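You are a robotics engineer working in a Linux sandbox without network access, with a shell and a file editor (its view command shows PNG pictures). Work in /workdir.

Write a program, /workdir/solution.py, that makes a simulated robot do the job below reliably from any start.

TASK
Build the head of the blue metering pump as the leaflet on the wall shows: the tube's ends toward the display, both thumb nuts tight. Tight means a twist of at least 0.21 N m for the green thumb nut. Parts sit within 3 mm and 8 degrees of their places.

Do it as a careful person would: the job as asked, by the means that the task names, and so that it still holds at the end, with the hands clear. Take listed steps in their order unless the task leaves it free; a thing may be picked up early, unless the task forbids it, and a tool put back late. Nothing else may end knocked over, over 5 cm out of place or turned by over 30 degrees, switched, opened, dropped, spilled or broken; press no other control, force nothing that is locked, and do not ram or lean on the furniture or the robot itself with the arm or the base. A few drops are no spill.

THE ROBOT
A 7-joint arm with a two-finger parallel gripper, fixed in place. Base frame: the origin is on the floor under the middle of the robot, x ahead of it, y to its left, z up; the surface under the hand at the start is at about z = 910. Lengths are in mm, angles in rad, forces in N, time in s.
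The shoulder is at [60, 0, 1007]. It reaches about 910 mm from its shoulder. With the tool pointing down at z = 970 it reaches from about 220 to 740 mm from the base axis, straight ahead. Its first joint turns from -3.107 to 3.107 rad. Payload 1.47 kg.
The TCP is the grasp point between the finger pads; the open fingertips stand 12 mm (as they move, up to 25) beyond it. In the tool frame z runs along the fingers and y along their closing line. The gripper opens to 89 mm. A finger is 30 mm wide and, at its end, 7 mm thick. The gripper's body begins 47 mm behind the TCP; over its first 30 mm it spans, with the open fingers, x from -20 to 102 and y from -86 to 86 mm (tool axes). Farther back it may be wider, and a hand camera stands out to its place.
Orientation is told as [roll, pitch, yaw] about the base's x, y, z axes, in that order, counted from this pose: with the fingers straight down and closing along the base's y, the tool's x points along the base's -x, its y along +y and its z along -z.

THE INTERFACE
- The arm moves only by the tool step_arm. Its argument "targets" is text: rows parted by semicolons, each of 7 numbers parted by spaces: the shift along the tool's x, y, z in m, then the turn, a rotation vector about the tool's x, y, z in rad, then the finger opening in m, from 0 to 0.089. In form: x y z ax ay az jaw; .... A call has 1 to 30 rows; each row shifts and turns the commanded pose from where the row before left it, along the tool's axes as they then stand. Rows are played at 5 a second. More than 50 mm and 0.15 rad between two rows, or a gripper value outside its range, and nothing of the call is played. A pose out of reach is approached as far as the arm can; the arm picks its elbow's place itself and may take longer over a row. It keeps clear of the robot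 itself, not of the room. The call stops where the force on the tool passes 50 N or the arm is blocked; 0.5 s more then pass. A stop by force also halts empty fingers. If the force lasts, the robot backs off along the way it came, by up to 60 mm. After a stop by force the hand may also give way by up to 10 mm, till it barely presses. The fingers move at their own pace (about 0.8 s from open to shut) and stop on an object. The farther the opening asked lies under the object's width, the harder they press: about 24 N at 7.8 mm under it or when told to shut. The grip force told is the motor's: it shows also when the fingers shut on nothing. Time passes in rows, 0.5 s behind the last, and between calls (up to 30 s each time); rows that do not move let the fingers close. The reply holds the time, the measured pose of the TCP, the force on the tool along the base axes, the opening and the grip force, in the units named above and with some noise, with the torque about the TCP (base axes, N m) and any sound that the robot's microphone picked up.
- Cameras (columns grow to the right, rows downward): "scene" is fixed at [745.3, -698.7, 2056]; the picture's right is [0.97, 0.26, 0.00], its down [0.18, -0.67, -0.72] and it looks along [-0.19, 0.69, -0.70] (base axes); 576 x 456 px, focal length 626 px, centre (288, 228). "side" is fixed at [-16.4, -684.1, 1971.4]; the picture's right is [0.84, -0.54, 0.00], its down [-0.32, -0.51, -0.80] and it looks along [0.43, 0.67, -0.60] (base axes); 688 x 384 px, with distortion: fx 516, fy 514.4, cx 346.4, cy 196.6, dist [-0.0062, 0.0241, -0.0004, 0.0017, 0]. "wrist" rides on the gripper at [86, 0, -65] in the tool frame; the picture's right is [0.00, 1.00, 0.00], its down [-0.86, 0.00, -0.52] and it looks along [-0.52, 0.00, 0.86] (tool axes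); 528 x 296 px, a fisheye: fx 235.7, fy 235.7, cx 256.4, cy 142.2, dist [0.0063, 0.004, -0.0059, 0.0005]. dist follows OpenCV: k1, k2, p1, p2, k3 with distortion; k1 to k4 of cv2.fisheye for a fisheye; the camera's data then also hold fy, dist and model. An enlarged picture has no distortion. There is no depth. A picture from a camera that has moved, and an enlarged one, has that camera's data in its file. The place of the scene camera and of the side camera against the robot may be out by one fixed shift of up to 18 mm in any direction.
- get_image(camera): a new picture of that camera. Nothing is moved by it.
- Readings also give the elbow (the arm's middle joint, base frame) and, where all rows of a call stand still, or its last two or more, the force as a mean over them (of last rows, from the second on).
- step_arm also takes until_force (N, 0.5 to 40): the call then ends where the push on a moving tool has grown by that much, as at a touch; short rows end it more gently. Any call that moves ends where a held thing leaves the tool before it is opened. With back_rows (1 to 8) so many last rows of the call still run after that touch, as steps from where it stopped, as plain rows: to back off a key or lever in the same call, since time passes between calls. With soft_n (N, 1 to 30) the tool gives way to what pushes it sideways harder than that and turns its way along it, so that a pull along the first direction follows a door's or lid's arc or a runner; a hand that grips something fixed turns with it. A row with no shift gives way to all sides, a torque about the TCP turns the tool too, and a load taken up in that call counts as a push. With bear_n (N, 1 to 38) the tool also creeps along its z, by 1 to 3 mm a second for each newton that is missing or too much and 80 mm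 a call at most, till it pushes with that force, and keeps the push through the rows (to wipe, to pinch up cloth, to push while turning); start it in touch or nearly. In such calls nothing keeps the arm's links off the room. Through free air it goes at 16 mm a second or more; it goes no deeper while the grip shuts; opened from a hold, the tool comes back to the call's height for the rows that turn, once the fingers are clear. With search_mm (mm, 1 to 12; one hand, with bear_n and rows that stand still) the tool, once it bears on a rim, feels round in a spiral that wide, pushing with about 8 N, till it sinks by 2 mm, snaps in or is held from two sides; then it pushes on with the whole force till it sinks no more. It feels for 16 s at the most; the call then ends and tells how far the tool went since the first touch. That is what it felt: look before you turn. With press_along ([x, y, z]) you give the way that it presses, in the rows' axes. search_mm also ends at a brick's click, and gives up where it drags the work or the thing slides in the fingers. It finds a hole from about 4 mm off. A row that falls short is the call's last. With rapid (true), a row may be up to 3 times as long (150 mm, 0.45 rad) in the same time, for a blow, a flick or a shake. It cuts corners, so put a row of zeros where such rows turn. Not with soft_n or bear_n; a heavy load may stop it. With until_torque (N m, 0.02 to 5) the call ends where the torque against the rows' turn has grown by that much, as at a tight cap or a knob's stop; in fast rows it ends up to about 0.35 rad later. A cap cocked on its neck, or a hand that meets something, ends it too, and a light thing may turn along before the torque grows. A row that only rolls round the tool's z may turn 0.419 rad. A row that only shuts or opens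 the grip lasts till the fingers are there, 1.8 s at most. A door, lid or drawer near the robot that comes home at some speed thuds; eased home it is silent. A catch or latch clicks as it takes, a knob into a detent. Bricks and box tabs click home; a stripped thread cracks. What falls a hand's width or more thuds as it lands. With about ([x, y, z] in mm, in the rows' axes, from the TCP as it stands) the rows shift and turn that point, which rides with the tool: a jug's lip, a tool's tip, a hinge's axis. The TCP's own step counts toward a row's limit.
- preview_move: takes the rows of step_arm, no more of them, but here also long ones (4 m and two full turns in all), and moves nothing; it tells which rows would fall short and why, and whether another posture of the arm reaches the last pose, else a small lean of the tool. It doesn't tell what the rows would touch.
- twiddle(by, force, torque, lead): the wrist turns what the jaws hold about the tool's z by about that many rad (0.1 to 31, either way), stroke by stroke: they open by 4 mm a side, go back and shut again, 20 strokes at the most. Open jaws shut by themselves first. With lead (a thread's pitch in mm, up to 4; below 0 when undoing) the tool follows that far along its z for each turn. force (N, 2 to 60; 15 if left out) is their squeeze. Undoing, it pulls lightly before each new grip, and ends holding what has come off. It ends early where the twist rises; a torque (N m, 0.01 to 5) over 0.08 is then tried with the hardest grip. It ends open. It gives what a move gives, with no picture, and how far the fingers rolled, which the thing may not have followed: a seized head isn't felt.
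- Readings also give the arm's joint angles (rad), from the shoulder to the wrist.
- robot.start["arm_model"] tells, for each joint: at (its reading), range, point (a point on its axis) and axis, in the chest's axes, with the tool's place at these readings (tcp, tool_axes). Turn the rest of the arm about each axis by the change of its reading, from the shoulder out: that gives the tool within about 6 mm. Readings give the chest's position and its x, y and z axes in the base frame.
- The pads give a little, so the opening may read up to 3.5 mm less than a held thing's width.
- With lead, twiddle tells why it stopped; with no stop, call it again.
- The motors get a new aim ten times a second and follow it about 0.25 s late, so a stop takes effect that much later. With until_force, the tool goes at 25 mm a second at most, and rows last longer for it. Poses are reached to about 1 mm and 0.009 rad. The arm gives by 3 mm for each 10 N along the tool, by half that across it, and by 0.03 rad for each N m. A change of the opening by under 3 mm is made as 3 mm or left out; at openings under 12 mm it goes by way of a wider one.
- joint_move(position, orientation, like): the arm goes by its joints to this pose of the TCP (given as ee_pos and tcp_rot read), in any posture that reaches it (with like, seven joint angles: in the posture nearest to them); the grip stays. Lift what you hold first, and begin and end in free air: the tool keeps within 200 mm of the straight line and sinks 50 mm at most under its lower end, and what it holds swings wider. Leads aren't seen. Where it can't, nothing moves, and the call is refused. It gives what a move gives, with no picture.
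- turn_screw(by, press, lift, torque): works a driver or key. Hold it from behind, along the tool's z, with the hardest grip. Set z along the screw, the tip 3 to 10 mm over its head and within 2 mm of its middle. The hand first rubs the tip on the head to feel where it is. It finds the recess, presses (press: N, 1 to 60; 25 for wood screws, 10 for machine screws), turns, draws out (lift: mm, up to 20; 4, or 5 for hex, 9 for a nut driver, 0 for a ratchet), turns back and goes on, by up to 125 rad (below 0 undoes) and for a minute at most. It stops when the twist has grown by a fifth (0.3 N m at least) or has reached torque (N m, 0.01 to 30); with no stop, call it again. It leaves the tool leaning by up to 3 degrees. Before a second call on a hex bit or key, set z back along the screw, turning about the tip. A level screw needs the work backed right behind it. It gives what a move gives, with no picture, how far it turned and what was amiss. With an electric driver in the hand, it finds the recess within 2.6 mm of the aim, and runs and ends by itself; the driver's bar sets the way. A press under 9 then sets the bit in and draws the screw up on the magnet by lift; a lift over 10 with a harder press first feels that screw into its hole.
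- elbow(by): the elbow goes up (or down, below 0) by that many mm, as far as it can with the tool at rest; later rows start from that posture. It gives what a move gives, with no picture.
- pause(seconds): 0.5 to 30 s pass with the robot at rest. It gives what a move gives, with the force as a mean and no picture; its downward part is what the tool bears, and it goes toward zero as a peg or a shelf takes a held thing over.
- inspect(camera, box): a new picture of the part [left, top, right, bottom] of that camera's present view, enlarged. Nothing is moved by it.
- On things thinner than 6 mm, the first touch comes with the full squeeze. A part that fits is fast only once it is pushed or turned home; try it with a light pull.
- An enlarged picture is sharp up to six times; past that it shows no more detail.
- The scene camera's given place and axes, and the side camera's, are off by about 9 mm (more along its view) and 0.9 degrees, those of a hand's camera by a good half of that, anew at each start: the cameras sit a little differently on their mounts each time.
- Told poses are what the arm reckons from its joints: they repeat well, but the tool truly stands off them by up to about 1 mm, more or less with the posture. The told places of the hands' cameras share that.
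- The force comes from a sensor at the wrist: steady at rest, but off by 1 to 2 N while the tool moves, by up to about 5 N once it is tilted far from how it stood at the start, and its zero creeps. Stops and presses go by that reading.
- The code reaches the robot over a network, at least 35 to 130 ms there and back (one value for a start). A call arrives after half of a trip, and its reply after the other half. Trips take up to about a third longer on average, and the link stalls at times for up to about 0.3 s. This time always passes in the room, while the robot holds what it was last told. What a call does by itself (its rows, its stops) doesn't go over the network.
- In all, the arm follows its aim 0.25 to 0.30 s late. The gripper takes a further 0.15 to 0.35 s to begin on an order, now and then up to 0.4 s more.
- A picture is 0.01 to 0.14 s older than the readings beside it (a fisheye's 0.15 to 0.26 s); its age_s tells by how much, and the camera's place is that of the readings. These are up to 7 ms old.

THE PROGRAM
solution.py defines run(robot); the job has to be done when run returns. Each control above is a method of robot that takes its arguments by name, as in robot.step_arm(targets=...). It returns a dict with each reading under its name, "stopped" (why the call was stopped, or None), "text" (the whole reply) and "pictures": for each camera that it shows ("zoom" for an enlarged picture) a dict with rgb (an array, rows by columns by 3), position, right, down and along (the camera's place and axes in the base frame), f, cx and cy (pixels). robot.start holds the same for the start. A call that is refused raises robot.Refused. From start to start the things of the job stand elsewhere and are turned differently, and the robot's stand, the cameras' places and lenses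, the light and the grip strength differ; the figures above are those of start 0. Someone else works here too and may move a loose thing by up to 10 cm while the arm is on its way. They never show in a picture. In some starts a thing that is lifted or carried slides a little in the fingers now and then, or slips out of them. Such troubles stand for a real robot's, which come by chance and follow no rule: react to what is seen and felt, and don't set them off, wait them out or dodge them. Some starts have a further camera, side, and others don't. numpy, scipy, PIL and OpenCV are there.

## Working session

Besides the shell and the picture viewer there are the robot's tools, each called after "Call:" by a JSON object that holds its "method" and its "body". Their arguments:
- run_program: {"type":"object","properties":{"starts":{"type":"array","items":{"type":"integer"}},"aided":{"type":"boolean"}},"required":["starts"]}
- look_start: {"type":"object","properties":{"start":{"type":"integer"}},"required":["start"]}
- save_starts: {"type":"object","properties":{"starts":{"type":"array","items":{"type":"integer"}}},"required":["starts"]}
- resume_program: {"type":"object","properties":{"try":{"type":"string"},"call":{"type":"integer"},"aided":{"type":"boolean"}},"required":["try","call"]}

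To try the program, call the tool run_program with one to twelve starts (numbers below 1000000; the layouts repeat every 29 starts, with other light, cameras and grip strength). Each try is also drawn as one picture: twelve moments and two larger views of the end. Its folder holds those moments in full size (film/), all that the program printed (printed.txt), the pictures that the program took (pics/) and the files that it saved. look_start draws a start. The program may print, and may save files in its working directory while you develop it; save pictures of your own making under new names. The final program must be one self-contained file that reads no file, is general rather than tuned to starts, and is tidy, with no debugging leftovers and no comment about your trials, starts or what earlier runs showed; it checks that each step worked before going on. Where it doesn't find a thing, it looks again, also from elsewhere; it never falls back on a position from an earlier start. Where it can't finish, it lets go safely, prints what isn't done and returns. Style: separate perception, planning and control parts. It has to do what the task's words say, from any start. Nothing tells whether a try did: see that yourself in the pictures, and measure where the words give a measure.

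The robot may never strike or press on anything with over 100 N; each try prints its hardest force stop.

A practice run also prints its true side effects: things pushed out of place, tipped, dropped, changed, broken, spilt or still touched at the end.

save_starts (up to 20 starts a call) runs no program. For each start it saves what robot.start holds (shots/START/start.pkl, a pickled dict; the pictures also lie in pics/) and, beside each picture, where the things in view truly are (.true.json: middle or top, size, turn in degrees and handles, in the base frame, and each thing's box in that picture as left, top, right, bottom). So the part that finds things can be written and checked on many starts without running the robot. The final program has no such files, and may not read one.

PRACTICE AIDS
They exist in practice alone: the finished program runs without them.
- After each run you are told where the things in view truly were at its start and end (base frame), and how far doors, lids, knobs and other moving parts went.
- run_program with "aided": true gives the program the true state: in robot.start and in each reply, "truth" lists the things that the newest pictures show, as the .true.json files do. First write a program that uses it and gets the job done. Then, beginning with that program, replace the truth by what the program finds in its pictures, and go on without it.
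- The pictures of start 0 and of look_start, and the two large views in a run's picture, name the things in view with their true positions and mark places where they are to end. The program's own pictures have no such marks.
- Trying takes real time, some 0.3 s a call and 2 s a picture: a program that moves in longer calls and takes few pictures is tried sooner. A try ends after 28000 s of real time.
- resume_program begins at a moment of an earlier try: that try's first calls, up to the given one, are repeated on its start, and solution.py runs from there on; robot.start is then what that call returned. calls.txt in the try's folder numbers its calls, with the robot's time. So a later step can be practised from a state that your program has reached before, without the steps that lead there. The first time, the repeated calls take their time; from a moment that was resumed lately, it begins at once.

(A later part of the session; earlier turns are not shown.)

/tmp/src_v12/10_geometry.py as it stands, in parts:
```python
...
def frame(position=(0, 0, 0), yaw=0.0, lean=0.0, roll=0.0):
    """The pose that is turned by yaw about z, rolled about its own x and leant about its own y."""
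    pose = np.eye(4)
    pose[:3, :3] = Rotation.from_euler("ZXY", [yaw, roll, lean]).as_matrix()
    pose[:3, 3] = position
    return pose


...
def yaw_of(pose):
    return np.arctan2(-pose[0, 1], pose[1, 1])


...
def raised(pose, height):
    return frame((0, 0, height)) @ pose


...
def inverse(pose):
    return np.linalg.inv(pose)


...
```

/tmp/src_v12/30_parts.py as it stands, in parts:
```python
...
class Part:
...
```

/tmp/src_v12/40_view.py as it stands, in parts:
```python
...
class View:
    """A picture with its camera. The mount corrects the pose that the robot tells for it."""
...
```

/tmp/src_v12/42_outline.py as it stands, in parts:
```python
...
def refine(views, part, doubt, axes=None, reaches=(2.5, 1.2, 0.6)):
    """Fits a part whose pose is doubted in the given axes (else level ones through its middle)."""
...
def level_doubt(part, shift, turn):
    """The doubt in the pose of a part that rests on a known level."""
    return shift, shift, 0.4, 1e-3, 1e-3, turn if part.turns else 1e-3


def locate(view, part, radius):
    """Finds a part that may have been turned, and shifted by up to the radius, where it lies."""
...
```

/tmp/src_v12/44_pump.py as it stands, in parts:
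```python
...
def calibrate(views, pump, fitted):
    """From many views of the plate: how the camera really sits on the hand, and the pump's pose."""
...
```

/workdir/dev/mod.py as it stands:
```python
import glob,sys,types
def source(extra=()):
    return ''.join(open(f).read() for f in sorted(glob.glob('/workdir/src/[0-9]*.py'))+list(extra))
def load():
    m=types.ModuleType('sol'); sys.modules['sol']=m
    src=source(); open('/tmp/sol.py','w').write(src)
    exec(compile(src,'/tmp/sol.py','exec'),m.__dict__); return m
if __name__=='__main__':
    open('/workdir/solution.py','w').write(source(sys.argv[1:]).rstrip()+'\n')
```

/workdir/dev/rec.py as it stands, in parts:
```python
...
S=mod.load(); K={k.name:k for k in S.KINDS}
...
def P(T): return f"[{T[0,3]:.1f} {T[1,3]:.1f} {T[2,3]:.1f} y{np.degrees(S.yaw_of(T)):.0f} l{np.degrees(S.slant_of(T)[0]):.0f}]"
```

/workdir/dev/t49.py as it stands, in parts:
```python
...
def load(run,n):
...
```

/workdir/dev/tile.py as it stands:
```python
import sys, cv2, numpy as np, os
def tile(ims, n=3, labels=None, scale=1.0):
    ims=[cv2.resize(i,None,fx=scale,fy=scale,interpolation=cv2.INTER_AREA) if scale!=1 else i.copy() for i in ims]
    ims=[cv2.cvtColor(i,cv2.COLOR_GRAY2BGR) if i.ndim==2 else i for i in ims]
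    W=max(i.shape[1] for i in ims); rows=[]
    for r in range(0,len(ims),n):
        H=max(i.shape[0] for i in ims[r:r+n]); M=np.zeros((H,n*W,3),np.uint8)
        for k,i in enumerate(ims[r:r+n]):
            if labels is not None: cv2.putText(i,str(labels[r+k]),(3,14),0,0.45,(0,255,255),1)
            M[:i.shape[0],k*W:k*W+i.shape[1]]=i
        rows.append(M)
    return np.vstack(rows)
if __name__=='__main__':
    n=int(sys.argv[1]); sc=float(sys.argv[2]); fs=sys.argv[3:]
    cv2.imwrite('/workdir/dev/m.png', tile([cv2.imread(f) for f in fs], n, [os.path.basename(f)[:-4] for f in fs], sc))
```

Call:
{"method": "run_program", "body": {"starts": [141,142,143,146,147,148,149,150,151,152,153,154]}}

```text
start 141: the program ran to its end; ended at 1009 s after 493 calls; force stops 0; side effects: none; picture: runs/065_start141/film.png
truly, at the start (base frame, mm): yellow pump rotor middle [405.0, 198.0, 924.0], turned -122.0 degrees; pump roller middle [284.0, 167.0, 919.0], turned -7.0 degrees; pump roller middle [278.0, 72.0, 919.0], turned 109.0 degrees; pump roller middle [292.0, 32.0, 919.0], turned 32.0 degrees; pump roller middle [386.0, -75.0, 919.0], turned -104.0 degrees; red tube cassette middle [298.0, 310.0, 925.0], turned -4.0 degrees; clear pump cover middle [571.0, 257.0, 931.0], turned -75.0 degrees; green thumb nut middle [635.0, 151.0, 918.0], turned 161.0 degrees; green thumb nut middle [492.0, -137.0, 918.0], turned 144.0 degrees; metering pump middle [465.0, 70.0, 971.0], turned -90.0 degrees; cover rest middle [571.0, 257.0, 919.0], turned -75.0 degrees
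truly, at the end (base frame, mm): yellow pump rotor middle [465.0, 70.0, 992.0], turned 180.0 degrees; pump roller middle [465.0, 48.0, 997.0], turned -10.0 degrees; pump roller middle [443.0, 70.0, 997.0], turned 139.0 degrees; pump roller middle [465.0, 93.0, 997.0], turned 3.0 degrees; pump roller middle [487.0, 70.0, 997.0], turned -107.0 degrees; red tube cassette middle [466.0, 70.0, 993.0], turned -90.0 degrees; clear pump cover middle [465.0, 71.0, 1011.0], turned -90.0 degrees; green thumb nut middle [465.0, 17.0, 1022.0], turned 141.0 degrees; green thumb nut middle [465.0, 123.0, 1022.0], turned 125.0 degrees; metering pump middle [465.0, 70.0, 971.0], turned -90.0 degrees; medium measuring cylinder middle [700.0, 30.0, 1010.0], turned -90.0 degrees; cover rest middle [571.0, 257.0, 919.0], turned -75.0 degrees; kitchen scale tare button middle [664.0, 215.0, 929.0], slid to -0.0 (shut 0.0, open 2.0); leaflet middle [895.0, 185.0, 1285.0], turned -90.0 degrees; kitchen scale middle [750.0, 270.0, 919.0], turned -90.0 degrees; reagent bottle cap middle [850.0, 10.0, 1040.0], turned -98.0 degrees
truly, parts that move: kitchen scale tare button slides from 0 (shut) to 2 (open) mm: -0 at the start, -0 to -0 on the way, -0 at the end
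roller: it is no longer where it lay
The pump head is built.

start 142: the program ran to its end; ended at 922 s after 459 calls; force stops 0; side effects: none; picture: runs/065_start142/film.png
truly, at the start (base frame, mm): yellow pump rotor middle [177.0, 440.0, 924.0], turned 69.0 degrees; pump roller middle [528.0, 294.0, 919.0], turned 59.0 degrees; pump roller middle [456.0, 368.0, 919.0], turned 105.0 degrees; pump roller middle [255.0, 558.0, 919.0], turned -6.0 degrees; pump roller middle [260.0, 378.0, 919.0], turned -46.0 degrees; red tube cassette middle [368.0, 204.0, 925.0], turned -16.0 degrees; clear pump cover middle [317.0, 640.0, 931.0], turned -51.0 degrees; green thumb nut middle [456.0, 294.0, 918.0], turned 31.0 degrees; green thumb nut middle [569.0, 474.0, 918.0], turned 106.0 degrees; dirty beaker middle [615.0, 276.0, 946.0], turned 15.0 degrees
truly, at the end (base frame, mm): yellow pump rotor middle [350.0, 449.0, 992.0], turned 45.0 degrees; pump roller middle [365.0, 434.0, 997.0], turned 16.0 degrees; pump roller middle [334.0, 464.0, 997.0], turned 121.0 degrees; pump roller middle [334.0, 433.0, 997.0], turned -25.0 degrees; pump roller middle [365.0, 465.0, 997.0], turned -30.0 degrees; red tube cassette middle [351.0, 450.0, 993.0], turned -44.0 degrees; clear pump cover middle [350.0, 449.0, 1011.0], turned -45.0 degrees; green thumb nut middle [387.0, 412.0, 1022.0], turned 29.0 degrees; green thumb nut middle [312.0, 487.0, 1022.0], turned 105.0 degrees; metering pump middle [350.0, 449.0, 971.0], turned -45.0 degrees; cover rest middle [317.0, 640.0, 919.0], turned -51.0 degrees; medium measuring cylinder middle [544.0, 587.0, 1010.0], turned -45.0 degrees; kitchen scale tare button middle [388.0, 692.0, 929.0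], slid to -0.0 (shut 0.0, open 2.0); leaflet middle [572.0, 834.0, 1285.0], turned -45.0 degrees; kitchen scale middle [410.0, 792.0, 919.0], turned -45.0 degrees; reagent bottle cap middle [664.0, 679.0, 1040.0], turned -53.0 degrees
truly, parts that move: kitchen scale tare button slides from 0 (shut) to 2 (open) mm: -0 at the start, -0 to -0 on the way, -0 at the end
The pump head is built.

start 143: the program ran to its end; ended at 1000 s after 489 calls; force stops 0; side effects: none; picture: runs/065_start143/film.png
truly, at the start (base frame, mm): yellow pump rotor middle [310.0, 358.0, 924.0], turned -124.0 degrees; pump roller middle [356.0, 407.0, 919.0], turned -53.0 degrees; pump roller middle [156.0, 435.0, 919.0], turned 11.0 degrees; pump roller middle [190.0, 374.0, 919.0], turned -138.0 degrees; pump roller middle [182.0, 306.0, 919.0], turned 85.0 degrees; red tube cassette middle [43.0, 612.0, 925.0], turned -122.0 degrees; clear pump cover middle [233.0, 723.0, 931.0], turned -28.0 degrees; green thumb nut middle [481.0, 521.0, 918.0], turned -124.0 degrees; green thumb nut middle [249.0, 300.0, 918.0], turned 94.0 degrees; metering pump middle [279.0, 520.0, 971.0], turned -45.0 degrees
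truly, at the end (base frame, mm): yellow pump rotor middle [279.0, 520.0, 992.0], turned -45.0 degrees; pump roller middle [295.0, 535.0, 997.0], turned -45.0 degrees; pump roller middle [264.0, 536.0, 997.0], turned 34.0 degrees; pump roller middle [264.0, 504.0, 997.0], turned -116.0 degrees; pump roller middle [295.0, 504.0, 997.0], turned 97.0 degrees; red tube cassette middle [280.0, 520.0, 993.0], turned -45.0 degrees; clear pump cover middle [279.0, 520.0, 1011.0], turned -45.0 degrees; green thumb nut middle [317.0, 482.0, 1022.0], turned -123.0 degrees; green thumb nut middle [242.0, 557.0, 1022.0], turned 92.0 degrees; metering pump middle [279.0, 520.0, 971.0], turned -45.0 degrees; medium measuring cylinder middle [474.0, 658.0, 1010.0], turned -45.0 degrees; cover rest middle [233.0, 723.0, 919.0], turned -28.0 degrees; kitchen scale tare button middle [317.0, 763.0, 929.0], slid to -0.0 (shut 0.0, open 2.0); leaflet middle [501.0, 905.0, 1285.0], turned -45.0 degrees; kitchen scale middle [339.0, 863.0, 919.0], turned -45.0 degrees; reagent bottle cap middle [594.0, 750.0, 1040.0], turned -53.0 degrees
truly, parts that move: kitchen scale tare button slides from 0 (shut) to 2 (open) mm: -0 at the start, -0 to -0 on the way, -0 at the end; top wide drawer slides from 0 (shut) to 420 (open) mm: 0 at the start, 0 to 0 on the way, 0 at the end; middle wide drawer slides from 0 (shut) to 420 (open) mm: 0 at the start, 0 to 0 on the way, 0 at the end
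thumb nut: it is no longer where it lay
The pump head is built.

start 146: the program ran to its end; ended at 940 s after 488 calls; force stops 0; side effects: none; picture: runs/065_start146/film.png
truly, at the start (base frame, mm): yellow pump rotor middle [146.0, 487.0, 924.0], turned 25.0 degrees; pump roller middle [253.0, 541.0, 919.0], turned -35.0 degrees; pump roller middle [355.0, 319.0, 919.0], turned -131.0 degrees; pump roller middle [502.0, 268.0, 919.0], turned -103.0 degrees; pump roller middle [338.0, 257.0, 919.0], turned 52.0 degrees; red tube cassette middle [240.0, 334.0, 925.0], turned -130.0 degrees; clear pump cover middle [272.0, 666.0, 931.0], turned -65.0 degrees; green thumb nut middle [470.0, 196.0, 918.0], turned 86.0 degrees; green thumb nut middle [402.0, 560.0, 918.0], turned -25.0 degrees; metering pump middle [350.0, 449.0, 971.0], turned -45.0 degrees; cover rest middle [272.0, 666.0, 919.0], turned -65.0 degrees
truly, at the end (base frame, mm): yellow pump rotor middle [350.0, 448.0, 992.0], turned 44.0 degrees; pump roller middle [335.0, 465.0, 997.0], turned -45.0 degrees; pump roller middle [366.0, 463.0, 997.0], turned -111.0 degrees; pump roller middle [366.0, 433.0, 997.0], turned -122.0 degrees; pump roller middle [335.0, 434.0, 997.0], turned 30.0 degrees; red tube cassette middle [351.0, 449.0, 993.0], turned -46.0 degrees; clear pump cover middle [351.0, 448.0, 1011.0], turned -46.0 degrees; green thumb nut middle [313.0, 486.0, 1022.0], turned 99.0 degrees; green thumb nut middle [387.0, 411.0, 1022.0], turned -23.0 degrees; metering pump middle [350.0, 448.0, 971.0], turned -46.0 degrees; medium measuring cylinder middle [544.0, 587.0, 1010.0], turned -45.0 degrees; cover rest middle [272.0, 666.0, 919.0], turned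 -65.0 degrees; kitchen scale tare button middle [388.0, 692.0, 929.0], slid to -0.0 (shut 0.0, open 2.0); leaflet middle [572.0, 834.0, 1285.0], turned -45.0 degrees; kitchen scale middle [410.0, 792.0, 919.0], turned -45.0 degrees; reagent bottle cap middle [664.0, 679.0, 1040.0], turned -53.0 degrees
truly, parts that move: kitchen scale tare button slides from 0 (shut) to 2 (open) mm: -0 at the start, -0 to -0 on the way, -0 at the end; top wide drawer slides from 0 (shut) to 420 (open) mm: 0 at the start, 0 to 0 on the way, 0 at the end; middle wide drawer slides from 0 (shut) to 420 (open) mm: 0 at the start, 0 to 0 on the way, 0 at the end
rotor: it is no longer where it lay
The pump head is built.

start 147: the program ran to its end; ended at 1033 s after 503 calls; force stops 0; side effects: none; picture: runs/065_start147/film.png
truly, at the start (base frame, mm): yellow pump rotor middle [9.0, 507.0, 924.0], turned 171.0 degrees; pump roller middle [435.0, 364.0, 919.0], turned -136.0 degrees; pump roller middle [143.0, 499.0, 919.0], turned -78.0 degrees; pump roller middle [258.0, 418.0, 919.0], turned -86.0 degrees; pump roller middle [175.0, 321.0, 919.0], turned 44.0 degrees; red tube cassette middle [67.0, 671.0, 925.0], turned -144.0 degrees; clear pump cover middle [193.0, 752.0, 931.0], turned -72.0 degrees; green thumb nut middle [247.0, 291.0, 918.0], turned -48.0 degrees; green thumb nut middle [139.0, 430.0, 918.0], turned 96.0 degrees; metering pump middle [244.0, 555.0, 971.0], turned -45.0 degrees
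truly, at the end (base frame, mm): yellow pump rotor middle [244.0, 555.0, 992.0], turned -140.0 degrees; pump roller middle [258.0, 539.0, 997.0], turned 176.0 degrees; pump roller middle [261.0, 570.0, 997.0], turned -78.0 degrees; pump roller middle [230.0, 572.0, 997.0], turned -72.0 degrees; pump roller middle [227.0, 541.0, 997.0], turned 52.0 degrees; red tube cassette middle [245.0, 556.0, 993.0], turned -45.0 degrees; clear pump cover middle [244.0, 555.0, 1011.0], turned -45.0 degrees; green thumb nut middle [207.0, 593.0, 1022.0], turned -51.0 degrees; green thumb nut middle [281.0, 518.0, 1022.0], turned 59.0 degrees; metering pump middle [244.0, 555.0, 971.0], turned -45.0 degrees; cover rest middle [193.0, 752.0, 919.0], turned -72.0 degrees; medium measuring cylinder middle [438.0, 693.0, 1010.0], turned -45.0 degrees; kitchen scale tare button middle [282.0, 798.0, 929.0], slid to -0.0 (shut 0.0, open 2.0); leaflet middle [466.0, 940.0, 1285.0], turned -45.0 degrees; kitchen scale middle [304.0, 898.0, 919.0], turned -45.0 degrees; reagent bottle cap middle [559.0, 785.0, 1040.0], turned -53.0 degrees
truly, parts that move: kitchen scale tare button slides from 0 (shut) to 2 (open) mm: -0 at the start, -0 to -0 on the way, -0 at the end; top wide drawer slides from 0 (shut) to 420 (open) mm: 0 at the start, 0 to 0 on the way, 0 at the end; middle wide drawer slides from 0 (shut) to 420 (open) mm: 0 at the start, 0 to 0 on the way, 0 at the end
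cover: it is not seen in the fingers
The pump head is built.

start 148: the program ran to its end; ended at 1396 s after 724 calls; force stops 0; side effects: none; picture: runs/065_start148/film.png
truly, at the start (base frame, mm): yellow pump rotor middle [418.0, 147.0, 924.0], turned -87.0 degrees; pump roller middle [397.0, 350.0, 919.0], turned 157.0 degrees; pump roller middle [522.0, 140.0, 919.0], turned -159.0 degrees; pump roller middle [395.0, 50.0, 919.0], turned -176.0 degrees; pump roller middle [475.0, 381.0, 919.0], turned 134.0 degrees; red tube cassette middle [448.0, 482.0, 925.0], turned -28.0 degrees; clear pump cover middle [593.0, 453.0, 931.0], turned -97.0 degrees; green thumb nut middle [678.0, 117.0, 918.0], turned 9.0 degrees; green thumb nut middle [584.0, 155.0, 918.0], turned 141.0 degrees; metering pump middle [515.0, 270.0, 971.0], turned -90.0 degrees
truly, at the end (base frame, mm): yellow pump rotor middle [515.0, 270.0, 992.0], turned -91.0 degrees; pump roller middle [516.0, 292.0, 997.0], turned 101.0 degrees; pump roller middle [515.0, 248.0, 997.0], turned 137.0 degrees; pump roller middle [493.0, 270.0, 997.0], turned -168.0 degrees; pump roller middle [537.0, 270.0, 997.0], turned 136.0 degrees; red tube cassette middle [515.0, 270.0, 993.0], turned -90.0 degrees; clear pump cover middle [515.0, 270.0, 1011.0], turned -90.0 degrees; green thumb nut middle [515.0, 323.0, 1022.0], turned -9.0 degrees; green thumb nut middle [515.0, 217.0, 1022.0], turned 125.0 degrees; metering pump middle [515.0, 270.0, 971.0], turned -90.0 degrees; cover rest middle [593.0, 453.0, 919.0], turned -97.0 degrees; medium measuring cylinder middle [750.0, 230.0, 1010.0], turned -90.0 degrees; kitchen scale tare button middle [714.0, 415.0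, 929.0], slid to -0.0 (shut 0.0, open 2.0); leaflet middle [945.0, 385.0, 1285.0], turned -90.0 degrees; kitchen scale middle [800.0, 470.0, 919.0], turned -90.0 degrees; reagent bottle cap middle [900.0, 210.0, 1040.0], turned -98.0 degrees
truly, parts that move: kitchen scale tare button slides from 0 (shut) to 2 (open) mm: -0 at the start, -0 to -0 on the way, -0 at the end; top wide drawer slides from 0 (shut) to 420 (open) mm: 0 at the start, 0 to 0 on the way, 0 at the end; middle wide drawer slides from 0 (shut) to 420 (open) mm: 0 at the start, 0 to 0 on the way, 0 at the end
roller: it slipped out of the fingers
roller: it slipped out of the fingers
roller: the fingers met something beside it
roller: it lay badly, so it was first laid anew
roller: it lay badly, so it was first laid anew
cassette: it is not seen in the fingers
The pump head is built.

start 149: the program ran to its end; ended at 913 s after 454 calls; force stops 0; side effects: none; picture: runs/065_start149/film.png
truly, at the start (base frame, mm): yellow pump rotor middle [308.0, 296.0, 924.0], turned 25.0 degrees; pump roller middle [289.0, 380.0, 919.0], turned 73.0 degrees; pump roller middle [379.0, 101.0, 919.0], turned 178.0 degrees; pump roller middle [494.0, -9.0, 919.0], turned -100.0 degrees; pump roller middle [366.0, 165.0, 919.0], turned -168.0 degrees; red tube cassette middle [398.0, 442.0, 925.0], turned 94.0 degrees; clear pump cover middle [570.0, 411.0, 931.0], turned -79.0 degrees; green thumb nut middle [584.0, 266.0, 918.0], turned -69.0 degrees; green thumb nut middle [364.0, -50.0, 918.0], turned 111.0 degrees; metering pump middle [465.0, 220.0, 971.0], turned -90.0 degrees
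truly, at the end (base frame, mm): yellow pump rotor middle [465.0, 220.0, 992.0], turned 0.0 degrees; pump roller middle [465.0, 198.0, 997.0], turned 76.0 degrees; pump roller middle [466.0, 242.0, 997.0], turned -153.0 degrees; pump roller middle [444.0, 220.0, 997.0], turned -98.0 degrees; pump roller middle [487.0, 220.0, 997.0], turned 136.0 degrees; red tube cassette middle [466.0, 220.0, 993.0], turned -90.0 degrees; clear pump cover middle [465.0, 220.0, 1011.0], turned -90.0 degrees; green thumb nut middle [465.0, 167.0, 1022.0], turned -87.0 degrees; green thumb nut middle [465.0, 273.0, 1022.0], turned 95.0 degrees; metering pump middle [465.0, 220.0, 971.0], turned -90.0 degrees; medium measuring cylinder middle [700.0, 180.0, 1010.0], turned -90.0 degrees; cover rest middle [570.0, 411.0, 919.0], turned -79.0 degrees; kitchen scale tare button middle [664.0, 365.0, 929.0], slid to -0.0 (shut 0.0, open 2.0); leaflet middle [895.0, 335.0, 1285.0], turned -90.0 degrees; kitchen scale middle [750.0, 420.0, 919.0], turned -90.0 degrees; reagent bottle cap middle [850.0, 160.0, 1040.0], turned -98.0 degrees
truly, parts that move: kitchen scale tare button slides from 0 (shut) to 2 (open) mm: -0 at the start, -0 to -0 on the way, -0 at the end
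The pump head is built.

start 150: the program ran to its end; ended at 1022 s after 497 calls; force stops 0; side effects: none; picture: runs/065_start150/film.png
truly, at the start (base frame, mm): yellow pump rotor middle [323.0, 462.0, 924.0], turned 113.0 degrees; pump roller middle [394.0, 355.0, 919.0], turned -143.0 degrees; pump roller middle [417.0, 53.0, 919.0], turned 3.0 degrees; pump roller middle [391.0, 261.0, 919.0], turned -3.0 degrees; pump roller middle [334.0, 225.0, 919.0], turned 166.0 degrees; red tube cassette middle [468.0, 468.0, 925.0], turned 33.0 degrees; clear pump cover middle [611.0, 444.0, 931.0], turned -96.0 degrees; green thumb nut middle [368.0, 123.0, 918.0], turned -28.0 degrees; green thumb nut middle [531.0, 123.0, 918.0], turned 90.0 degrees; metering pump middle [515.0, 270.0, 971.0], turned -90.0 degrees
truly, at the end (base frame, mm): yellow pump rotor middle [515.0, 270.0, 992.0], turned 179.0 degrees; pump roller middle [537.0, 269.0, 997.0], turned -178.0 degrees; pump roller middle [515.0, 248.0, 997.0], turned 5.0 degrees; pump roller middle [494.0, 270.0, 997.0], turned -6.0 degrees; pump roller middle [515.0, 292.0, 997.0], turned 163.0 degrees; red tube cassette middle [516.0, 270.0, 993.0], turned -90.0 degrees; clear pump cover middle [515.0, 269.0, 1011.0], turned -91.0 degrees; green thumb nut middle [515.0, 323.0, 1022.0], turned -43.0 degrees; green thumb nut middle [515.0, 217.0, 1022.0], turned 70.0 degrees; metering pump middle [515.0, 270.0, 971.0], turned -90.0 degrees; cover rest middle [611.0, 444.0, 919.0], turned -96.0 degrees; medium measuring cylinder middle [750.0, 230.0, 1010.0], turned -90.0 degrees; kitchen scale tare button middle [714.0, 415.0, 929.0], slid to -0.0 (shut 0.0, open 2.0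); leaflet middle [945.0, 385.0, 1285.0], turned -90.0 degrees; kitchen scale middle [800.0, 470.0, 919.0], turned -90.0 degrees; reagent bottle cap middle [900.0, 210.0, 1040.0], turned -98.0 degrees
truly, parts that move: kitchen scale tare button slides from 0 (shut) to 2 (open) mm: -0 at the start, -0 to -0 on the way, -0 at the end; middle wide drawer slides from 0 (shut) to 420 (open) mm: 0 at the start, 0 to 0 on the way, 0 at the end
roller: it is no longer where it lay
The pump head is built.

start 151: the program ran to its end; ended at 1033 s after 536 calls; force stops 0; side effects: none; picture: runs/065_start151/film.png
truly, at the start (base frame, mm): yellow pump rotor middle [295.0, 271.0, 924.0], turned 84.0 degrees; pump roller middle [353.0, 205.0, 919.0], turned -10.0 degrees; pump roller middle [464.0, 10.0, 919.0], turned -142.0 degrees; pump roller middle [375.0, 247.0, 919.0], turned 69.0 degrees; pump roller middle [331.0, 85.0, 919.0], turned -104.0 degrees; red tube cassette middle [494.0, 395.0, 925.0], turned -115.0 degrees; clear pump cover middle [641.0, 264.0, 931.0], turned -92.0 degrees; green thumb nut middle [637.0, 39.0, 918.0], turned 68.0 degrees; green thumb nut middle [419.0, 98.0, 918.0], turned -111.0 degrees; metering pump middle [515.0, 170.0, 971.0], turned -90.0 degrees; dirty beaker middle [580.0, -140.0, 946.0], turned -30.0 degrees
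truly, at the end (base frame, mm): yellow pump rotor middle [515.0, 170.0, 992.0], turned 89.0 degrees; pump roller middle [515.0, 192.0, 997.0], turned -16.0 degrees; pump roller middle [493.0, 171.0, 997.0], turned -107.0 degrees; pump roller middle [537.0, 170.0, 997.0], turned 102.0 degrees; pump roller middle [515.0, 148.0, 997.0], turned -76.0 degrees; red tube cassette middle [516.0, 170.0, 993.0], turned -90.0 degrees; clear pump cover middle [515.0, 170.0, 1011.0], turned -90.0 degrees; green thumb nut middle [515.0, 223.0, 1022.0], turned 50.0 degrees; green thumb nut middle [515.0, 117.0, 1022.0], turned -124.0 degrees; metering pump middle [515.0, 170.0, 971.0], turned -90.0 degrees; cover rest middle [641.0, 264.0, 919.0], turned -92.0 degrees; medium measuring cylinder middle [750.0, 130.0, 1010.0], turned -90.0 degrees; kitchen scale tare button middle [714.0, 315.0, 929.0], slid to -0.0 (shut 0.0, open 2.0); leaflet middle [945.0, 285.0, 1285.0], turned -90.0 degrees; kitchen scale middle [800.0, 370.0, 919.0], turned -90.0 degrees; reagent bottle cap middle [900.0, 110.0, 1040.0], turned -98.0 degrees
truly, parts that move: kitchen scale tare button slides from 0 (shut) to 2 (open) mm: -0 at the start, -0 to -0 on the way, -0 at the end; middle wide drawer slides from 0 (shut) to 420 (open) mm: 0 at the start, 0 to 0 on the way, 0 at the end
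rotor: it is no longer where it lay
rotor: it slipped out of the fingers
The pump head is built.

start 152: the program ran to its end; ended at 942 s after 454 calls; force stops 0; side effects: none; picture: runs/065_start152/film.png
truly, at the start (base frame, mm): yellow pump rotor middle [337.0, 421.0, 924.0], turned -147.0 degrees; pump roller middle [549.0, 82.0, 919.0], turned -166.0 degrees; pump roller middle [350.0, 113.0, 919.0], turned -87.0 degrees; pump roller middle [473.0, 137.0, 919.0], turned 104.0 degrees; pump roller middle [333.0, 152.0, 919.0], turned 137.0 degrees; red tube cassette middle [476.0, 461.0, 925.0], turned -96.0 degrees; clear pump cover middle [604.0, 438.0, 931.0], turned -77.0 degrees; green thumb nut middle [402.0, 281.0, 918.0], turned -59.0 degrees; green thumb nut middle [650.0, 217.0, 918.0], turned -106.0 degrees; metering pump middle [515.0, 270.0, 971.0], turned -90.0 degrees
truly, at the end (base frame, mm): yellow pump rotor middle [515.0, 270.0, 992.0], turned 180.0 degrees; pump roller middle [515.0, 291.0, 997.0], turned -135.0 degrees; pump roller middle [515.0, 248.0, 997.0], turned -86.0 degrees; pump roller middle [537.0, 270.0, 997.0], turned 107.0 degrees; pump roller middle [493.0, 270.0, 997.0], turned 137.0 degrees; red tube cassette middle [516.0, 270.0, 993.0], turned -90.0 degrees; clear pump cover middle [515.0, 270.0, 1011.0], turned -90.0 degrees; green thumb nut middle [515.0, 217.0, 1022.0], turned -76.0 degrees; green thumb nut middle [515.0, 323.0, 1022.0], turned -126.0 degrees; metering pump middle [515.0, 270.0, 971.0], turned -90.0 degrees; cover rest middle [604.0, 438.0, 919.0], turned -77.0 degrees; medium measuring cylinder middle [750.0, 230.0, 1010.0], turned -90.0 degrees; kitchen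 scale tare button middle [714.0, 415.0, 929.0], slid to -0.0 (shut 0.0, open 2.0); leaflet middle [945.0, 385.0, 1285.0], turned -90.0 degrees; kitchen scale middle [800.0, 470.0, 919.0], turned -90.0 degrees; reagent bottle cap middle [900.0, 210.0, 1040.0], turned -98.0 degrees
truly, parts that move: kitchen scale tare button slides from 0 (shut) to 2 (open) mm: -0 at the start, -0 to -0 on the way, -0 at the end; top wide drawer slides from 0 (shut) to 420 (open) mm: 0 at the start, 0 to 0 on the way, 0 at the end; middle wide drawer slides from 0 (shut) to 420 (open) mm: 0 at the start, 0 to 0 on the way, 0 at the end
The pump head is built.

start 153: the program ran to its end; ended at 1306 s after 639 calls; force stops 0; side effects: none; picture: runs/065_start153/film.png
truly, at the start (base frame, mm): yellow pump rotor middle [333.0, 249.0, 924.0], turned 72.0 degrees; pump roller middle [330.0, 136.0, 919.0], turned -150.0 degrees; pump roller middle [460.0, 53.0, 919.0], turned -143.0 degrees; pump roller middle [351.0, 178.0, 919.0], turned 173.0 degrees; pump roller middle [548.0, 18.0, 919.0], turned -65.0 degrees; red tube cassette middle [473.0, 427.0, 925.0], turned 10.0 degrees; clear pump cover middle [614.0, 354.0, 931.0], turned -108.0 degrees; green thumb nut middle [611.0, -8.0, 918.0], turned 45.0 degrees; green thumb nut middle [392.0, 116.0, 918.0], turned -168.0 degrees; metering pump middle [515.0, 170.0, 971.0], turned -90.0 degrees
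truly, at the end (base frame, mm): yellow pump rotor middle [515.0, 170.0, 992.0], turned 90.0 degrees; pump roller middle [515.0, 148.0, 997.0], turned -151.0 degrees; pump roller middle [537.0, 170.0, 997.0], turned -141.0 degrees; pump roller middle [494.0, 170.0, 997.0], turned 168.0 degrees; pump roller middle [515.0, 192.0, 997.0], turned -69.0 degrees; red tube cassette middle [516.0, 169.0, 993.0], turned -90.0 degrees; clear pump cover middle [515.0, 171.0, 1011.0], turned -90.0 degrees; green thumb nut middle [515.0, 223.0, 1022.0], turned 29.0 degrees; green thumb nut middle [515.0, 117.0, 1022.0], turned -54.0 degrees; metering pump middle [515.0, 170.0, 971.0], turned -90.0 degrees; cover rest middle [614.0, 354.0, 919.0], turned -108.0 degrees; medium measuring cylinder middle [750.0, 130.0, 1010.0], turned -90.0 degrees; kitchen scale tare button middle [714.0, 315.0, 929.0], slid to -0.0 (shut 0.0, open 2.0); leaflet middle [945.0, 285.0, 1285.0], turned -90.0 degrees; kitchen scale middle [800.0, 370.0, 919.0], turned -90.0 degrees; reagent bottle cap middle [900.0, 110.0, 1040.0], turned -98.0 degrees
truly, parts that move: kitchen scale tare button slides from 0 (shut) to 2 (open) mm: -0 at the start, -0 to -0 on the way, -0 at the end
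thumb nut: it slipped out of the fingers
thumb nut: it lay badly, so it was first laid anew
thumb nut: it is no longer where it lay
thumb nut: it lay badly, so it was first laid anew
The pump head is built.

start 154: the program ran to its end; ended at 1071 s after 532 calls; force stops 0; side effects: none; picture: runs/065_start154/film.png
truly, at the start (base frame, mm): yellow pump rotor middle [302.0, 310.0, 924.0], turned 98.0 degrees; pump roller middle [382.0, -96.0, 919.0], turned -11.0 degrees; pump roller middle [316.0, 6.0, 919.0], turned 180.0 degrees; pump roller middle [403.0, 192.0, 919.0], turned -141.0 degrees; pump roller middle [357.0, 67.0, 919.0], turned -172.0 degrees; red tube cassette middle [462.0, 312.0, 925.0], turned -149.0 degrees; clear pump cover middle [594.0, 346.0, 931.0], turned -93.0 degrees; green thumb nut middle [368.0, -155.0, 918.0], turned 120.0 degrees; green thumb nut middle [334.0, -48.0, 918.0], turned 154.0 degrees; metering pump middle [515.0, 120.0, 971.0], turned -90.0 degrees; dirty beaker middle [580.0, -190.0, 946.0], turned -30.0 degrees
truly, at the end (base frame, mm): yellow pump rotor middle [515.0, 120.0, 992.0], turned 86.0 degrees; pump roller middle [514.0, 98.0, 997.0], turned 28.0 degrees; pump roller middle [493.0, 121.0, 997.0], turned 176.0 degrees; pump roller middle [537.0, 119.0, 997.0], turned 152.0 degrees; pump roller middle [517.0, 142.0, 997.0], turned -171.0 degrees; red tube cassette middle [516.0, 120.0, 993.0], turned -90.0 degrees; clear pump cover middle [515.0, 119.0, 1011.0], turned -90.0 degrees; green thumb nut middle [515.0, 173.0, 1022.0], turned 113.0 degrees; green thumb nut middle [515.0, 67.0, 1022.0], turned 144.0 degrees; metering pump middle [515.0, 120.0, 971.0],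 turned -90.0 degrees; medium measuring cylinder middle [750.0, 80.0, 1010.0], turned -90.0 degrees; cover rest middle [597.0, 346.0, 919.0], turned -91.0 degrees; kitchen scale tare button middle [714.0, 265.0, 929.0], slid to -0.0 (shut 0.0, open 2.0); leaflet middle [945.0, 235.0, 1285.0], turned -90.0 degrees; kitchen scale middle [800.0, 320.0, 919.0], turned -90.0 degrees; reagent bottle cap middle [900.0, 60.0, 1040.0], turned -98.0 degrees
truly, parts that move: kitchen scale tare button slides from 0 (shut) to 2 (open) mm: -0 at the start, -0 to -0 on the way, -0 at the end
roller: it is no longer where it lay
cover: it slipped out of the fingers
The pump head is built.
```

```bash
cd /workdir/dev; cp ../solution.py /tmp/final_v12.py; md5sum ../solution.py; python3 mod.py /workdir/dev/log.py
```

```text
c76bea22ab40976d31cb8804b4e80edb  ../solution.py
```

Call:
{"method": "run_program", "body": {"starts": [147,148,154], "aided": true}}

```text
start 147: the program ran to its end; ended at 961 s after 456 calls; force stops 0; side effects: none; picture: runs/066_start147/film.png
truly, at the start (base frame, mm): yellow pump rotor middle [9.0, 507.0, 924.0], turned 171.0 degrees; pump roller middle [435.0, 364.0, 919.0], turned -136.0 degrees; pump roller middle [143.0, 499.0, 919.0], turned -78.0 degrees; pump roller middle [258.0, 418.0, 919.0], turned -86.0 degrees; pump roller middle [175.0, 321.0, 919.0], turned 44.0 degrees; red tube cassette middle [67.0, 671.0, 925.0], turned -144.0 degrees; clear pump cover middle [193.0, 752.0, 931.0], turned -72.0 degrees; green thumb nut middle [247.0, 291.0, 918.0], turned -48.0 degrees; green thumb nut middle [139.0, 430.0, 918.0], turned 96.0 degrees; metering pump middle [244.0, 555.0, 971.0], turned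 -45.0 degrees
truly, at the end (base frame, mm): yellow pump rotor middle [244.0, 555.0, 992.0], turned -134.0 degrees; pump roller middle [260.0, 540.0, 997.0], turned 180.0 degrees; pump roller middle [260.0, 571.0, 997.0], turned -64.0 degrees; pump roller middle [229.0, 571.0, 997.0], turned -68.0 degrees; pump roller middle [229.0, 540.0, 997.0], turned 62.0 degrees; red tube cassette middle [245.0, 555.0, 993.0], turned -45.0 degrees; clear pump cover middle [244.0, 555.0, 1011.0], turned -45.0 degrees; green thumb nut middle [207.0, 593.0, 1022.0], turned -51.0 degrees; green thumb nut middle [282.0, 518.0, 1022.0], turned 63.0 degrees; metering pump middle [244.0, 555.0, 971.0], turned -45.0 degrees; cover rest middle [193.0, 752.0, 919.0], turned -72.0 degrees; medium measuring cylinder middle [438.0, 693.0, 1010.0], turned -45.0 degrees; kitchen scale tare button middle [282.0, 798.0, 929.0], slid to -0.0 (shut 0.0, open 2.0); leaflet middle [466.0, 940.0, 1285.0], turned -45.0 degrees; kitchen scale middle [304.0, 898.0, 919.0], turned -45.0 degrees; reagent bottle cap middle [559.0, 785.0, 1040.0], turned -53.0 degrees
truly, parts that move: kitchen scale tare button slides from 0 (shut) to 2 (open) mm: -0 at the start, -0 to -0 on the way, -0 at the end; top wide drawer slides from 0 (shut) to 420 (open) mm: 0 at the start, 0 to 0 on the way, 0 at the end; middle wide drawer slides from 0 (shut) to 420 (open) mm: 0 at the start, 0 to 0 on the way, 0 at the end
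The pump head is built.

start 148: the program ran to its end; ended at 985 s after 501 calls; force stops 0; side effects: none; picture: runs/066_start148/film.png
truly, at the start (base frame, mm): yellow pump rotor middle [418.0, 147.0, 924.0], turned -87.0 degrees; pump roller middle [397.0, 350.0, 919.0], turned 157.0 degrees; pump roller middle [522.0, 140.0, 919.0], turned -159.0 degrees; pump roller middle [395.0, 50.0, 919.0], turned -176.0 degrees; pump roller middle [475.0, 381.0, 919.0], turned 134.0 degrees; red tube cassette middle [448.0, 482.0, 925.0], turned -28.0 degrees; clear pump cover middle [593.0, 453.0, 931.0], turned -97.0 degrees; green thumb nut middle [678.0, 117.0, 918.0], turned 9.0 degrees; green thumb nut middle [584.0, 155.0, 918.0], turned 141.0 degrees; metering pump middle [515.0, 270.0, 971.0], turned -90.0 degrees
truly, at the end (base frame, mm): yellow pump rotor middle [515.0, 270.0, 992.0], turned -90.0 degrees; pump roller middle [493.0, 270.0, 997.0], turned 12.0 degrees; pump roller middle [515.0, 292.0, 997.0], turned -164.0 degrees; pump roller middle [515.0, 248.0, 997.0], turned -174.0 degrees; pump roller middle [537.0, 270.0, 997.0], turned 139.0 degrees; red tube cassette middle [515.0, 269.0, 993.0], turned -90.0 degrees; clear pump cover middle [515.0, 270.0, 1011.0], turned -90.0 degrees; green thumb nut middle [515.0, 323.0, 1022.0], turned -5.0 degrees; green thumb nut middle [515.0, 217.0, 1022.0], turned 128.0 degrees; metering pump middle [515.0, 270.0, 971.0], turned -90.0 degrees; cover rest middle [593.0, 453.0, 919.0], turned -97.0 degrees; medium measuring cylinder middle [750.0, 230.0, 1010.0], turned -90.0 degrees; kitchen scale tare button middle [714.0, 415.0, 929.0], slid to -0.0 (shut 0.0, open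 2.0); leaflet middle [945.0, 385.0, 1285.0], turned -90.0 degrees; kitchen scale middle [800.0, 470.0, 919.0], turned -90.0 degrees; reagent bottle cap middle [900.0, 210.0, 1040.0], turned -98.0 degrees
truly, parts that move: kitchen scale tare button slides from 0 (shut) to 2 (open) mm: -0 at the start, -0 to -0 on the way, -0 at the end; top wide drawer slides from 0 (shut) to 420 (open) mm: 0 at the start, 0 to 0 on the way, 0 at the end; middle wide drawer slides from 0 (shut) to 420 (open) mm: 0 at the start, 0 to 0 on the way, 0 at the end
roller: it slipped out of the fingers | The pump head is built.

start 154: the program ran to its end; ended at 946 s after 460 calls; force stops 0; side effects: none; picture: runs/066_start154/film.png
truly, at the start (base frame, mm): yellow pump rotor middle [302.0, 310.0, 924.0], turned 98.0 degrees; pump roller middle [382.0, -96.0, 919.0], turned -11.0 degrees; pump roller middle [316.0, 6.0, 919.0], turned 180.0 degrees; pump roller middle [403.0, 192.0, 919.0], turned -141.0 degrees; pump roller middle [357.0, 67.0, 919.0], turned -172.0 degrees; red tube cassette middle [462.0, 312.0, 925.0], turned -149.0 degrees; clear pump cover middle [594.0, 346.0, 931.0], turned -93.0 degrees; green thumb nut middle [368.0, -155.0, 918.0], turned 120.0 degrees; green thumb nut middle [334.0, -48.0, 918.0], turned 154.0 degrees; metering pump middle [515.0, 120.0, 971.0], turned -90.0 degrees; dirty beaker middle [580.0, -190.0, 946.0], turned -30.0 degrees
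truly, at the end (base frame, mm): yellow pump rotor middle [515.0, 119.0, 992.0], turned 90.0 degrees; pump roller middle [515.0, 97.0, 997.0], turned -17.0 degrees; pump roller middle [493.0, 119.0, 997.0], turned 179.0 degrees; pump roller middle [537.0, 119.0, 997.0], turned 155.0 degrees; pump roller middle [515.0, 141.0, 997.0], turned -167.0 degrees; red tube cassette middle [516.0, 120.0, 993.0], turned -90.0 degrees; clear pump cover middle [515.0, 120.0, 1011.0], turned -90.0 degrees; green thumb nut middle [515.0, 173.0, 1022.0], turned 103.0 degrees; green thumb nut middle [515.0, 67.0, 1022.0], turned 137.0 degrees; metering pump middle [515.0, 120.0, 971.0], turned -90.0 degrees; medium measuring cylinder middle [750.0, 80.0, 1010.0], turned -90.0 degrees; cover rest middle [594.0, 346.0, 919.0], turned -93.0 degrees; kitchen scale tare button middle [714.0, 265.0, 929.0], slid to -0.0 (shut 0.0, open 2.0); leaflet middle [945.0, 235.0, 1285.0], turned -90.0 degrees; kitchen scale middle [800.0, 320.0, 919.0], turned -90.0 degrees; reagent bottle cap middle [900.0, 60.0, 1040.0], turned -98.0 degrees
truly, parts that move: kitchen scale tare button slides from 0 (shut) to 2 (open) mm: -0 at the start, -0 to -0 on the way, -0 at the end
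The pump head is built.
```

```bash
cd /workdir; cp /tmp/final_v12.py solution.py; for s in 147 148 154; do echo == $s; grep -E "rotor|^[a-z]|STOP" runs/066_start$s/log.txt | grep -v "torque grew" | cut -c1-230; done
```

```text
== 147
#37 t=39.6 install rotor at [235.1 528.1 1111.8 y0 l0]
  #40 identify: rotor off=[ 0.17 -0.39] at [  8.98 506.4  923.3 ] tilt=0 agree=0.94
  #43 refine: rotor off=[-0.18 -0.13  0.01] agree=0.81
#44 t=72.1 insert rotor at [9.0 506.2 932.9 y-99 l0]
  #47 find_in_hand: rotor change=[-0.5  -0.09 -0.17] [ 0.04  0.1  -0.01] agree=0.62
  #54 refine: rotor off=[ 0.22 -0.04 -0.16] agree=0.76
  #138 t=247.5 step until_force=5 STOP=stopped in row 17: the force on the tool changed by as much as was ask  [284.5, 507.0, 1038.3] w=33.9 F=[-0.6, 0.3, 0.7]
  #139 t=252.5 step bear_n=6 search_mm=3 STOP=stopped in row 2: it sank and bears again, or is held from two sides  [284.2, 507.2, 1032.5] w=33.9 F=[-0.7, 1.0, 0.3]
  #140 t=253.9 step soft_n=1.5 STOP=None  [284.1, 507.1, 1032.1] w=33.9 F=[-0.7, 0.3, -0.7]
  #162 t=296.1 elbo  STOP=None  [248.9, 548.5, 1067.2] w=64.1 F=[0.0, -0.4, -0.1]
  #176 t=323.6 step until_force=5 STOP=stopped in row 10: the force on the tool changed by as much as was ask  [281.8, 516.9, 1058.5] w=27.5 F=[-0.4, -0.1, -0.1]
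  #177 t=326.7 step bear_n=6 search_mm=3 STOP=stopped in row 2: it sank and bears again, or is held from two sides  [281.5, 516.9, 1048.7] w=27.5 F=[-1.2, 0.5, 0.7]
  #178 t=328.1 step soft_n=1.5 STOP=None  [281.6, 516.9, 1048.7] w=27.5 F=[-0.3, 0.3, 0.4]
  #324 t=662.4 step until_force=5 STOP=stopped in row 12: the force on the tool changed by as much as was ask  [206.4, 592.2, 1048.6] w=27.3 F=[-0.7, 0.3, 0.8]
== 148
#37 t=37.5 install rotor at [491.9 253.8 1126.8 y-41 l0]
  #41 identify: rotor off=[ 1.02 -0.76] at [417.31 146.5  923.94] tilt=0 agree=0.81
  #44 refine: rotor off=[ 0.21  0.19 -0.12] agree=0.71
#45 t=76.7 insert rotor at [417.1 146.2 934.7 y78 l0]
  #48 find_in_hand: rotor change=[ 0.12 -0.26 -0.15] [-0.01  0.28  0.18] agree=0.63
  #55 refine: rotor off=[-0.24 -0.09 -0.26] agree=0.72
  #74 t=127.1 elbo  STOP=None  [536.2, 268.7, 1084.0] w=26.9 F=[0.1, 0.0, 0.3]
  #101 t=181.1 step  STOP=stopped in row 15: the held thing left the tool ['heard: thud'] [451.0, 270.7, 1050.9] w=9.5 F=[-0.6, 0.2, 0.3]
roller: it slipped out of the fingers
  #172 t=297.1 elbo  STOP=None  [513.9, 247.4, 1082.8] w=26.9 F=[-0.3, 0.2, -0.2]
  #208 t=364.3 elbo  STOP=None  [514.5, 263.4, 1067.6] w=64.1 F=[0.4, 1.0, -0.2]
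  #354 t=668.4 elbo  STOP=None  [514.3, 217.1, 1078.7] w=36.4 F=[-0.2, 0.5, -0.3]
  #369 t=700.0 step until_force=5 STOP=stopped in row 12: the force on the tool changed by as much as was ask  [514.4, 322.9, 1048.2] w=27.2 F=[-0.1, 1.5, 0.3]
== 154
  #2 t=1.8 elbo  STOP=None  [320.5, 17.7, 1210.0] w=88.9 F=[-0.3, 0.2, -0.3]
#38 t=41.6 install rotor at [490.3 113.7 1131.2 y-57 l0]
  #41 identify: rotor off=[ 0.33 -0.03] at [301.84 309.85 923.12] tilt=0 agree=0.98
  #44 refine: rotor off=[0.22 0.46 0.25] agree=0.98
#45 t=76.3 insert rotor at [301.7 310.2 932.9 y-127 l0]
  #48 find_in_hand: rotor change=[-0.31  0.83  0.16] [0.03 0.11 0.18] agree=0.92
  #55 refine: rotor off=[-0.11 -0.54  0.04] agree=0.74
  #125 t=211.9 elbo  STOP=None  [515.0, 98.1, 1082.7] w=27.0 F=[-0.4, 0.1, -0.3]
  #161 t=280.2 elbo  STOP=None  [515.5, 119.7, 1068.6] w=63.5 F=[-0.5, 0.0, -0.1]
  #321 t=637.3 step until_force=5 STOP=stopped in row 9: the force on the tool changed by as much as was aske  [515.8, 173.2, 1058.3] w=27.0 F=[-1.0, 0.3, -0.9]
  #322 t=640.5 step bear_n=6 search_mm=3 STOP=stopped in row 2: it sank and bears again, or is held from two sides  [514.8, 173.5, 1047.9] w=27.0 F=[-0.5, 0.6, -0.2]
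  #323 t=642.0 step soft_n=1.5 STOP=None  [514.8, 173.5, 1047.9] w=27.0 F=[-0.4, 0.6, -0.6]
```

```bash
cd /workdir/dev; ls ../runs/065_start147/pics | sed -n 1,200p | grep png | tr '\n' ' '; echo; sed -n 36,75p ../runs/065_start147/calls.txt | tr '\n' ';'; echo;  sed -n 36,75p ../runs/065_start154/calls.txt | tr '\n' ';'; cat $(ls ../runs/065_start147/pics/*zoom.json | head -1)
```

```text
000_scene.png 000_side.png 000_wrist.png 001_wrist.png 002_scene.png 004_zoom.png 007_wrist.png 008_zoom.png 010_wrist.png 011_zoom.png 013_wrist.png 014_zoom.png 017_wrist.png 018_zoom.png 020_wrist.png 021_zoom.png 023_wrist.png 024_zoom.png 027_wrist.png 028_zoom.png 030_wrist.png 031_zoom.png 033_wrist.png 034_zoom.png 037_zoom.png 039_zoom.png 042_zoom.png 047_zoom.png 051_zoom.png 055_zoom.png 056_zoom.png 064_zoom.png 068_zoom.png 072_zoom.png 076_zoom.png 077_zoom.png 085_zoom.png 089_zoom.png 092_zoom.png 096_zoom.png 097_zoom.png 105_zoom.png 109_zoom.png 112_zoom.png 116_zoom.png 117_zoom.png 125_zoom.png 128_zoom.png 132_zoom.png 136_zoom.png 137_zoom.png 144_zoom.png 149_zoom.png 153_zoom.png 158_zoom.png 159_zoom.png 167_zoom.png 170_zoom.png 174_zoom.png 177_zoom.png 178_zoom.png 185_zoom.png 187_wrist.png 188_zoom.png 190_wrist.png 191_zoom.png 194_wrist.png 195_zoom.png 197_wrist.png 198_zoom.png 200_wrist.png 201_zoom.png 203_wrist.png 204_zoom.png 206_wrist.png 207_zoom.png 209_wrist.png 210_zoom.png 212_wrist.png 213_zoom.png 216_zoom.png 218_zoom.png 220_zoom.png 224_zoom.png 227_zoom.png 230_zoom.png 231_zoom.png 239_zoom.png 242_zoom.png 246_zoom.png 249_zoom.png 250_zoom.png 257_zoom.png 400_zoom.png 404_zoom.png 407_zoom.png 410_zoom.png 411_zoom.png 419_zoom.png 553_zoom.png 
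36 39.6 s step_arm;37 39.8 s inspect;38 61.3 s step_arm;39 66.4 s step_arm;40 66.5 s inspect;41 68.4 s step_arm;42 71.7 s step_arm;43 71.8 s inspect;44 73.3 s step_arm;45 79.2 s step_arm;46 79.4 s inspect;47 79.5 s inspect;48 81.0 s step_arm;49 82.4 s step_arm;50 83.7 s step_arm;51 87.1 s step_arm;52 88.3 s step_arm;53 90.0 s step_arm;54 90.1 s inspect;55 92.7 s step_arm;56 96.8 s step_arm;57 97.0 s inspect;58 98.9 s step_arm;59 101.8 s step_arm;60 101.9 s inspect;61 103.4 s step_arm;62 108.5 s step_arm;63 108.7 s inspect;64 108.8 s inspect;65 110.1 s step_arm;66 111.4 s step_arm;67 112.7 s step_arm;68 115.1 s step_arm;69 116.3 s step_arm;70 118.0 s step_arm;71 118.2 s inspect;72 120.4 s step_arm;73 124.1 s step_arm;74 124.2 s inspect;75 126.2 s step_arm;
36 37.4 s inspect;37 41.6 s step_arm;38 41.7 s inspect;39 66.3 s step_arm;40 71.8 s step_arm;41 71.9 s inspect;42 73.6 s step_arm;43 76.9 s step_arm;44 77.0 s inspect;45 78.5 s step_arm;46 85.3 s step_arm;47 85.4 s inspect;48 85.5 s inspect;49 86.8 s step_arm;50 88.0 s step_arm;51 89.3 s step_arm;52 92.5 s step_arm;53 93.7 s step_arm;54 95.4 s step_arm;55 95.5 s inspect;56 98.0 s step_arm;57 103.5 s step_arm;58 103.5 s inspect;59 105.5 s step_arm;60 108.3 s step_arm;61 108.5 s inspect;62 110.0 s step_arm;63 115.6 s step_arm;64 115.7 s inspect;65 115.8 s inspect;66 117.3 s step_arm;67 118.5 s step_arm;68 119.8 s step_arm;69 122.6 s step_arm;70 123.8 s step_arm;71 125.4 s step_arm;72 125.5 s inspect;73 127.7 s step_arm;74 132.3 s step_arm;75 132.4 s inspect;{"position": [200.4, 474.2, 1340.1], "right": [0.9597, -0.2809, 0.0017], "down": [-0.2803, -0.958, -0.0607], "along": [0.0188, 0.0578, -0.9981], "f": 384.6, "cx": 267.6, "cy": 305.1, "age_s": 0.194}
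```

```bash
cd /workdir/dev; cat > t55.py <<'EOF'
from rec import *
import json
from PIL import Image
def pics(run,kind):
    out=[]
    for f in sorted(glob.glob(f'/workdir/runs/{run}/pics/*_{kind}.json')):
        pic=json.load(open(f)); pic['rgb']=np.array(Image.open(f[:-4]+'png').convert('RGB')); out.append(S.View(pic))
    return out
ims=[]
for run,pump in (('065_start147',S.frame((244,555,978),np.pi/4)),('065_start154',S.frame((515,120,978)))):
    Z=pics(run,'zoom')
    mount,pump=S.calibrate(Z[1:13],pump,[])
    for v in Z: v.mount=mount
    print(run,P(pump))
    # pictures: 13 over, 14 between, 15 plate, 16 in hand, 17 seat, then 5 per roller
    for i in (17,20,22,25,27,30,32,35,37):
        v=Z[i]; res=[]
        for y in np.arange(-0.15,0.16,0.05):
            p=S.Part(S.ROTOR,pump@S.frame(yaw=y)); q,a=S.refine([v],p,S.level_doubt(p,0.7,0.02),reaches=(1.5,0.8)); res.append((a,np.degrees(S.yaw_of(S.inverse(pump)@q.pose))))
        print(i,'%.2f %.1f'%max(res))
    for i in (14,16,17):
        ims.append(cv2.resize(np.clip(Z[i].rgb[...,::-1],0,255).astype(np.uint8),(420,420)))
    v=Z[16]; res=[]
    for z in np.arange(16,45,4.):
        q,a=S.locate(v,S.Part(S.ROTOR,S.raised(pump,z)),12); q,a=S.refine([v],q,(2,2,3,.02,.05,.02)); res.append((round(a,2),P(S.inverse(pump)@q.pose),np.degrees(S.yaw_of(S.inverse(pump)@q.pose)).round(1)))
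    print('in hand',sorted(res)[-3:])
cv2.imwrite('m.png',np.vstack([np.hstack(ims[:3]),np.hstack(ims[3:])]))
EOF
python3 t55.py
```

```text
065_start147 [243.5 554.9 977.1 y45 l-0]
17 0.77 -4.6
20 0.45 -4.2
22 0.58 -4.0
25 0.33 -4.5
27 0.55 -4.1
30 0.55 -5.4
32 0.51 -4.3
35 0.34 -4.2
37 0.46 -4.7
in hand [(np.float64(0.34), '[0.1 2.0 24.0 y-6 l-1]', np.float64(-6.0)), (np.float64(0.61), '[-0.4 -1.3 28.2 y-0 l-0]', np.float64(-0.3)), (np.float64(0.63), '[-0.4 0.4 29.6 y-1 l-0]', np.float64(-0.6))]
065_start154 [515.3 119.6 977.0 y0 l-0]
17 0.77 -4.8
20 0.74 -4.9
22 0.60 -4.9
25 0.40 -5.2
27 0.58 -4.5
30 0.35 -5.6
32 0.37 -3.1
35 0.64 -5.1
37 0.67 -3.9
in hand [(np.float64(0.37), '[0.2 0.1 20.2 y1 l0]', np.float64(0.8)), (np.float64(0.87), '[0.7 0.5 30.3 y-0 l-0]', np.float64(-0.4)), (np.float64(0.91), '[0.4 0.2 29.9 y-0 l-0]', np.float64(-0.4))]
```

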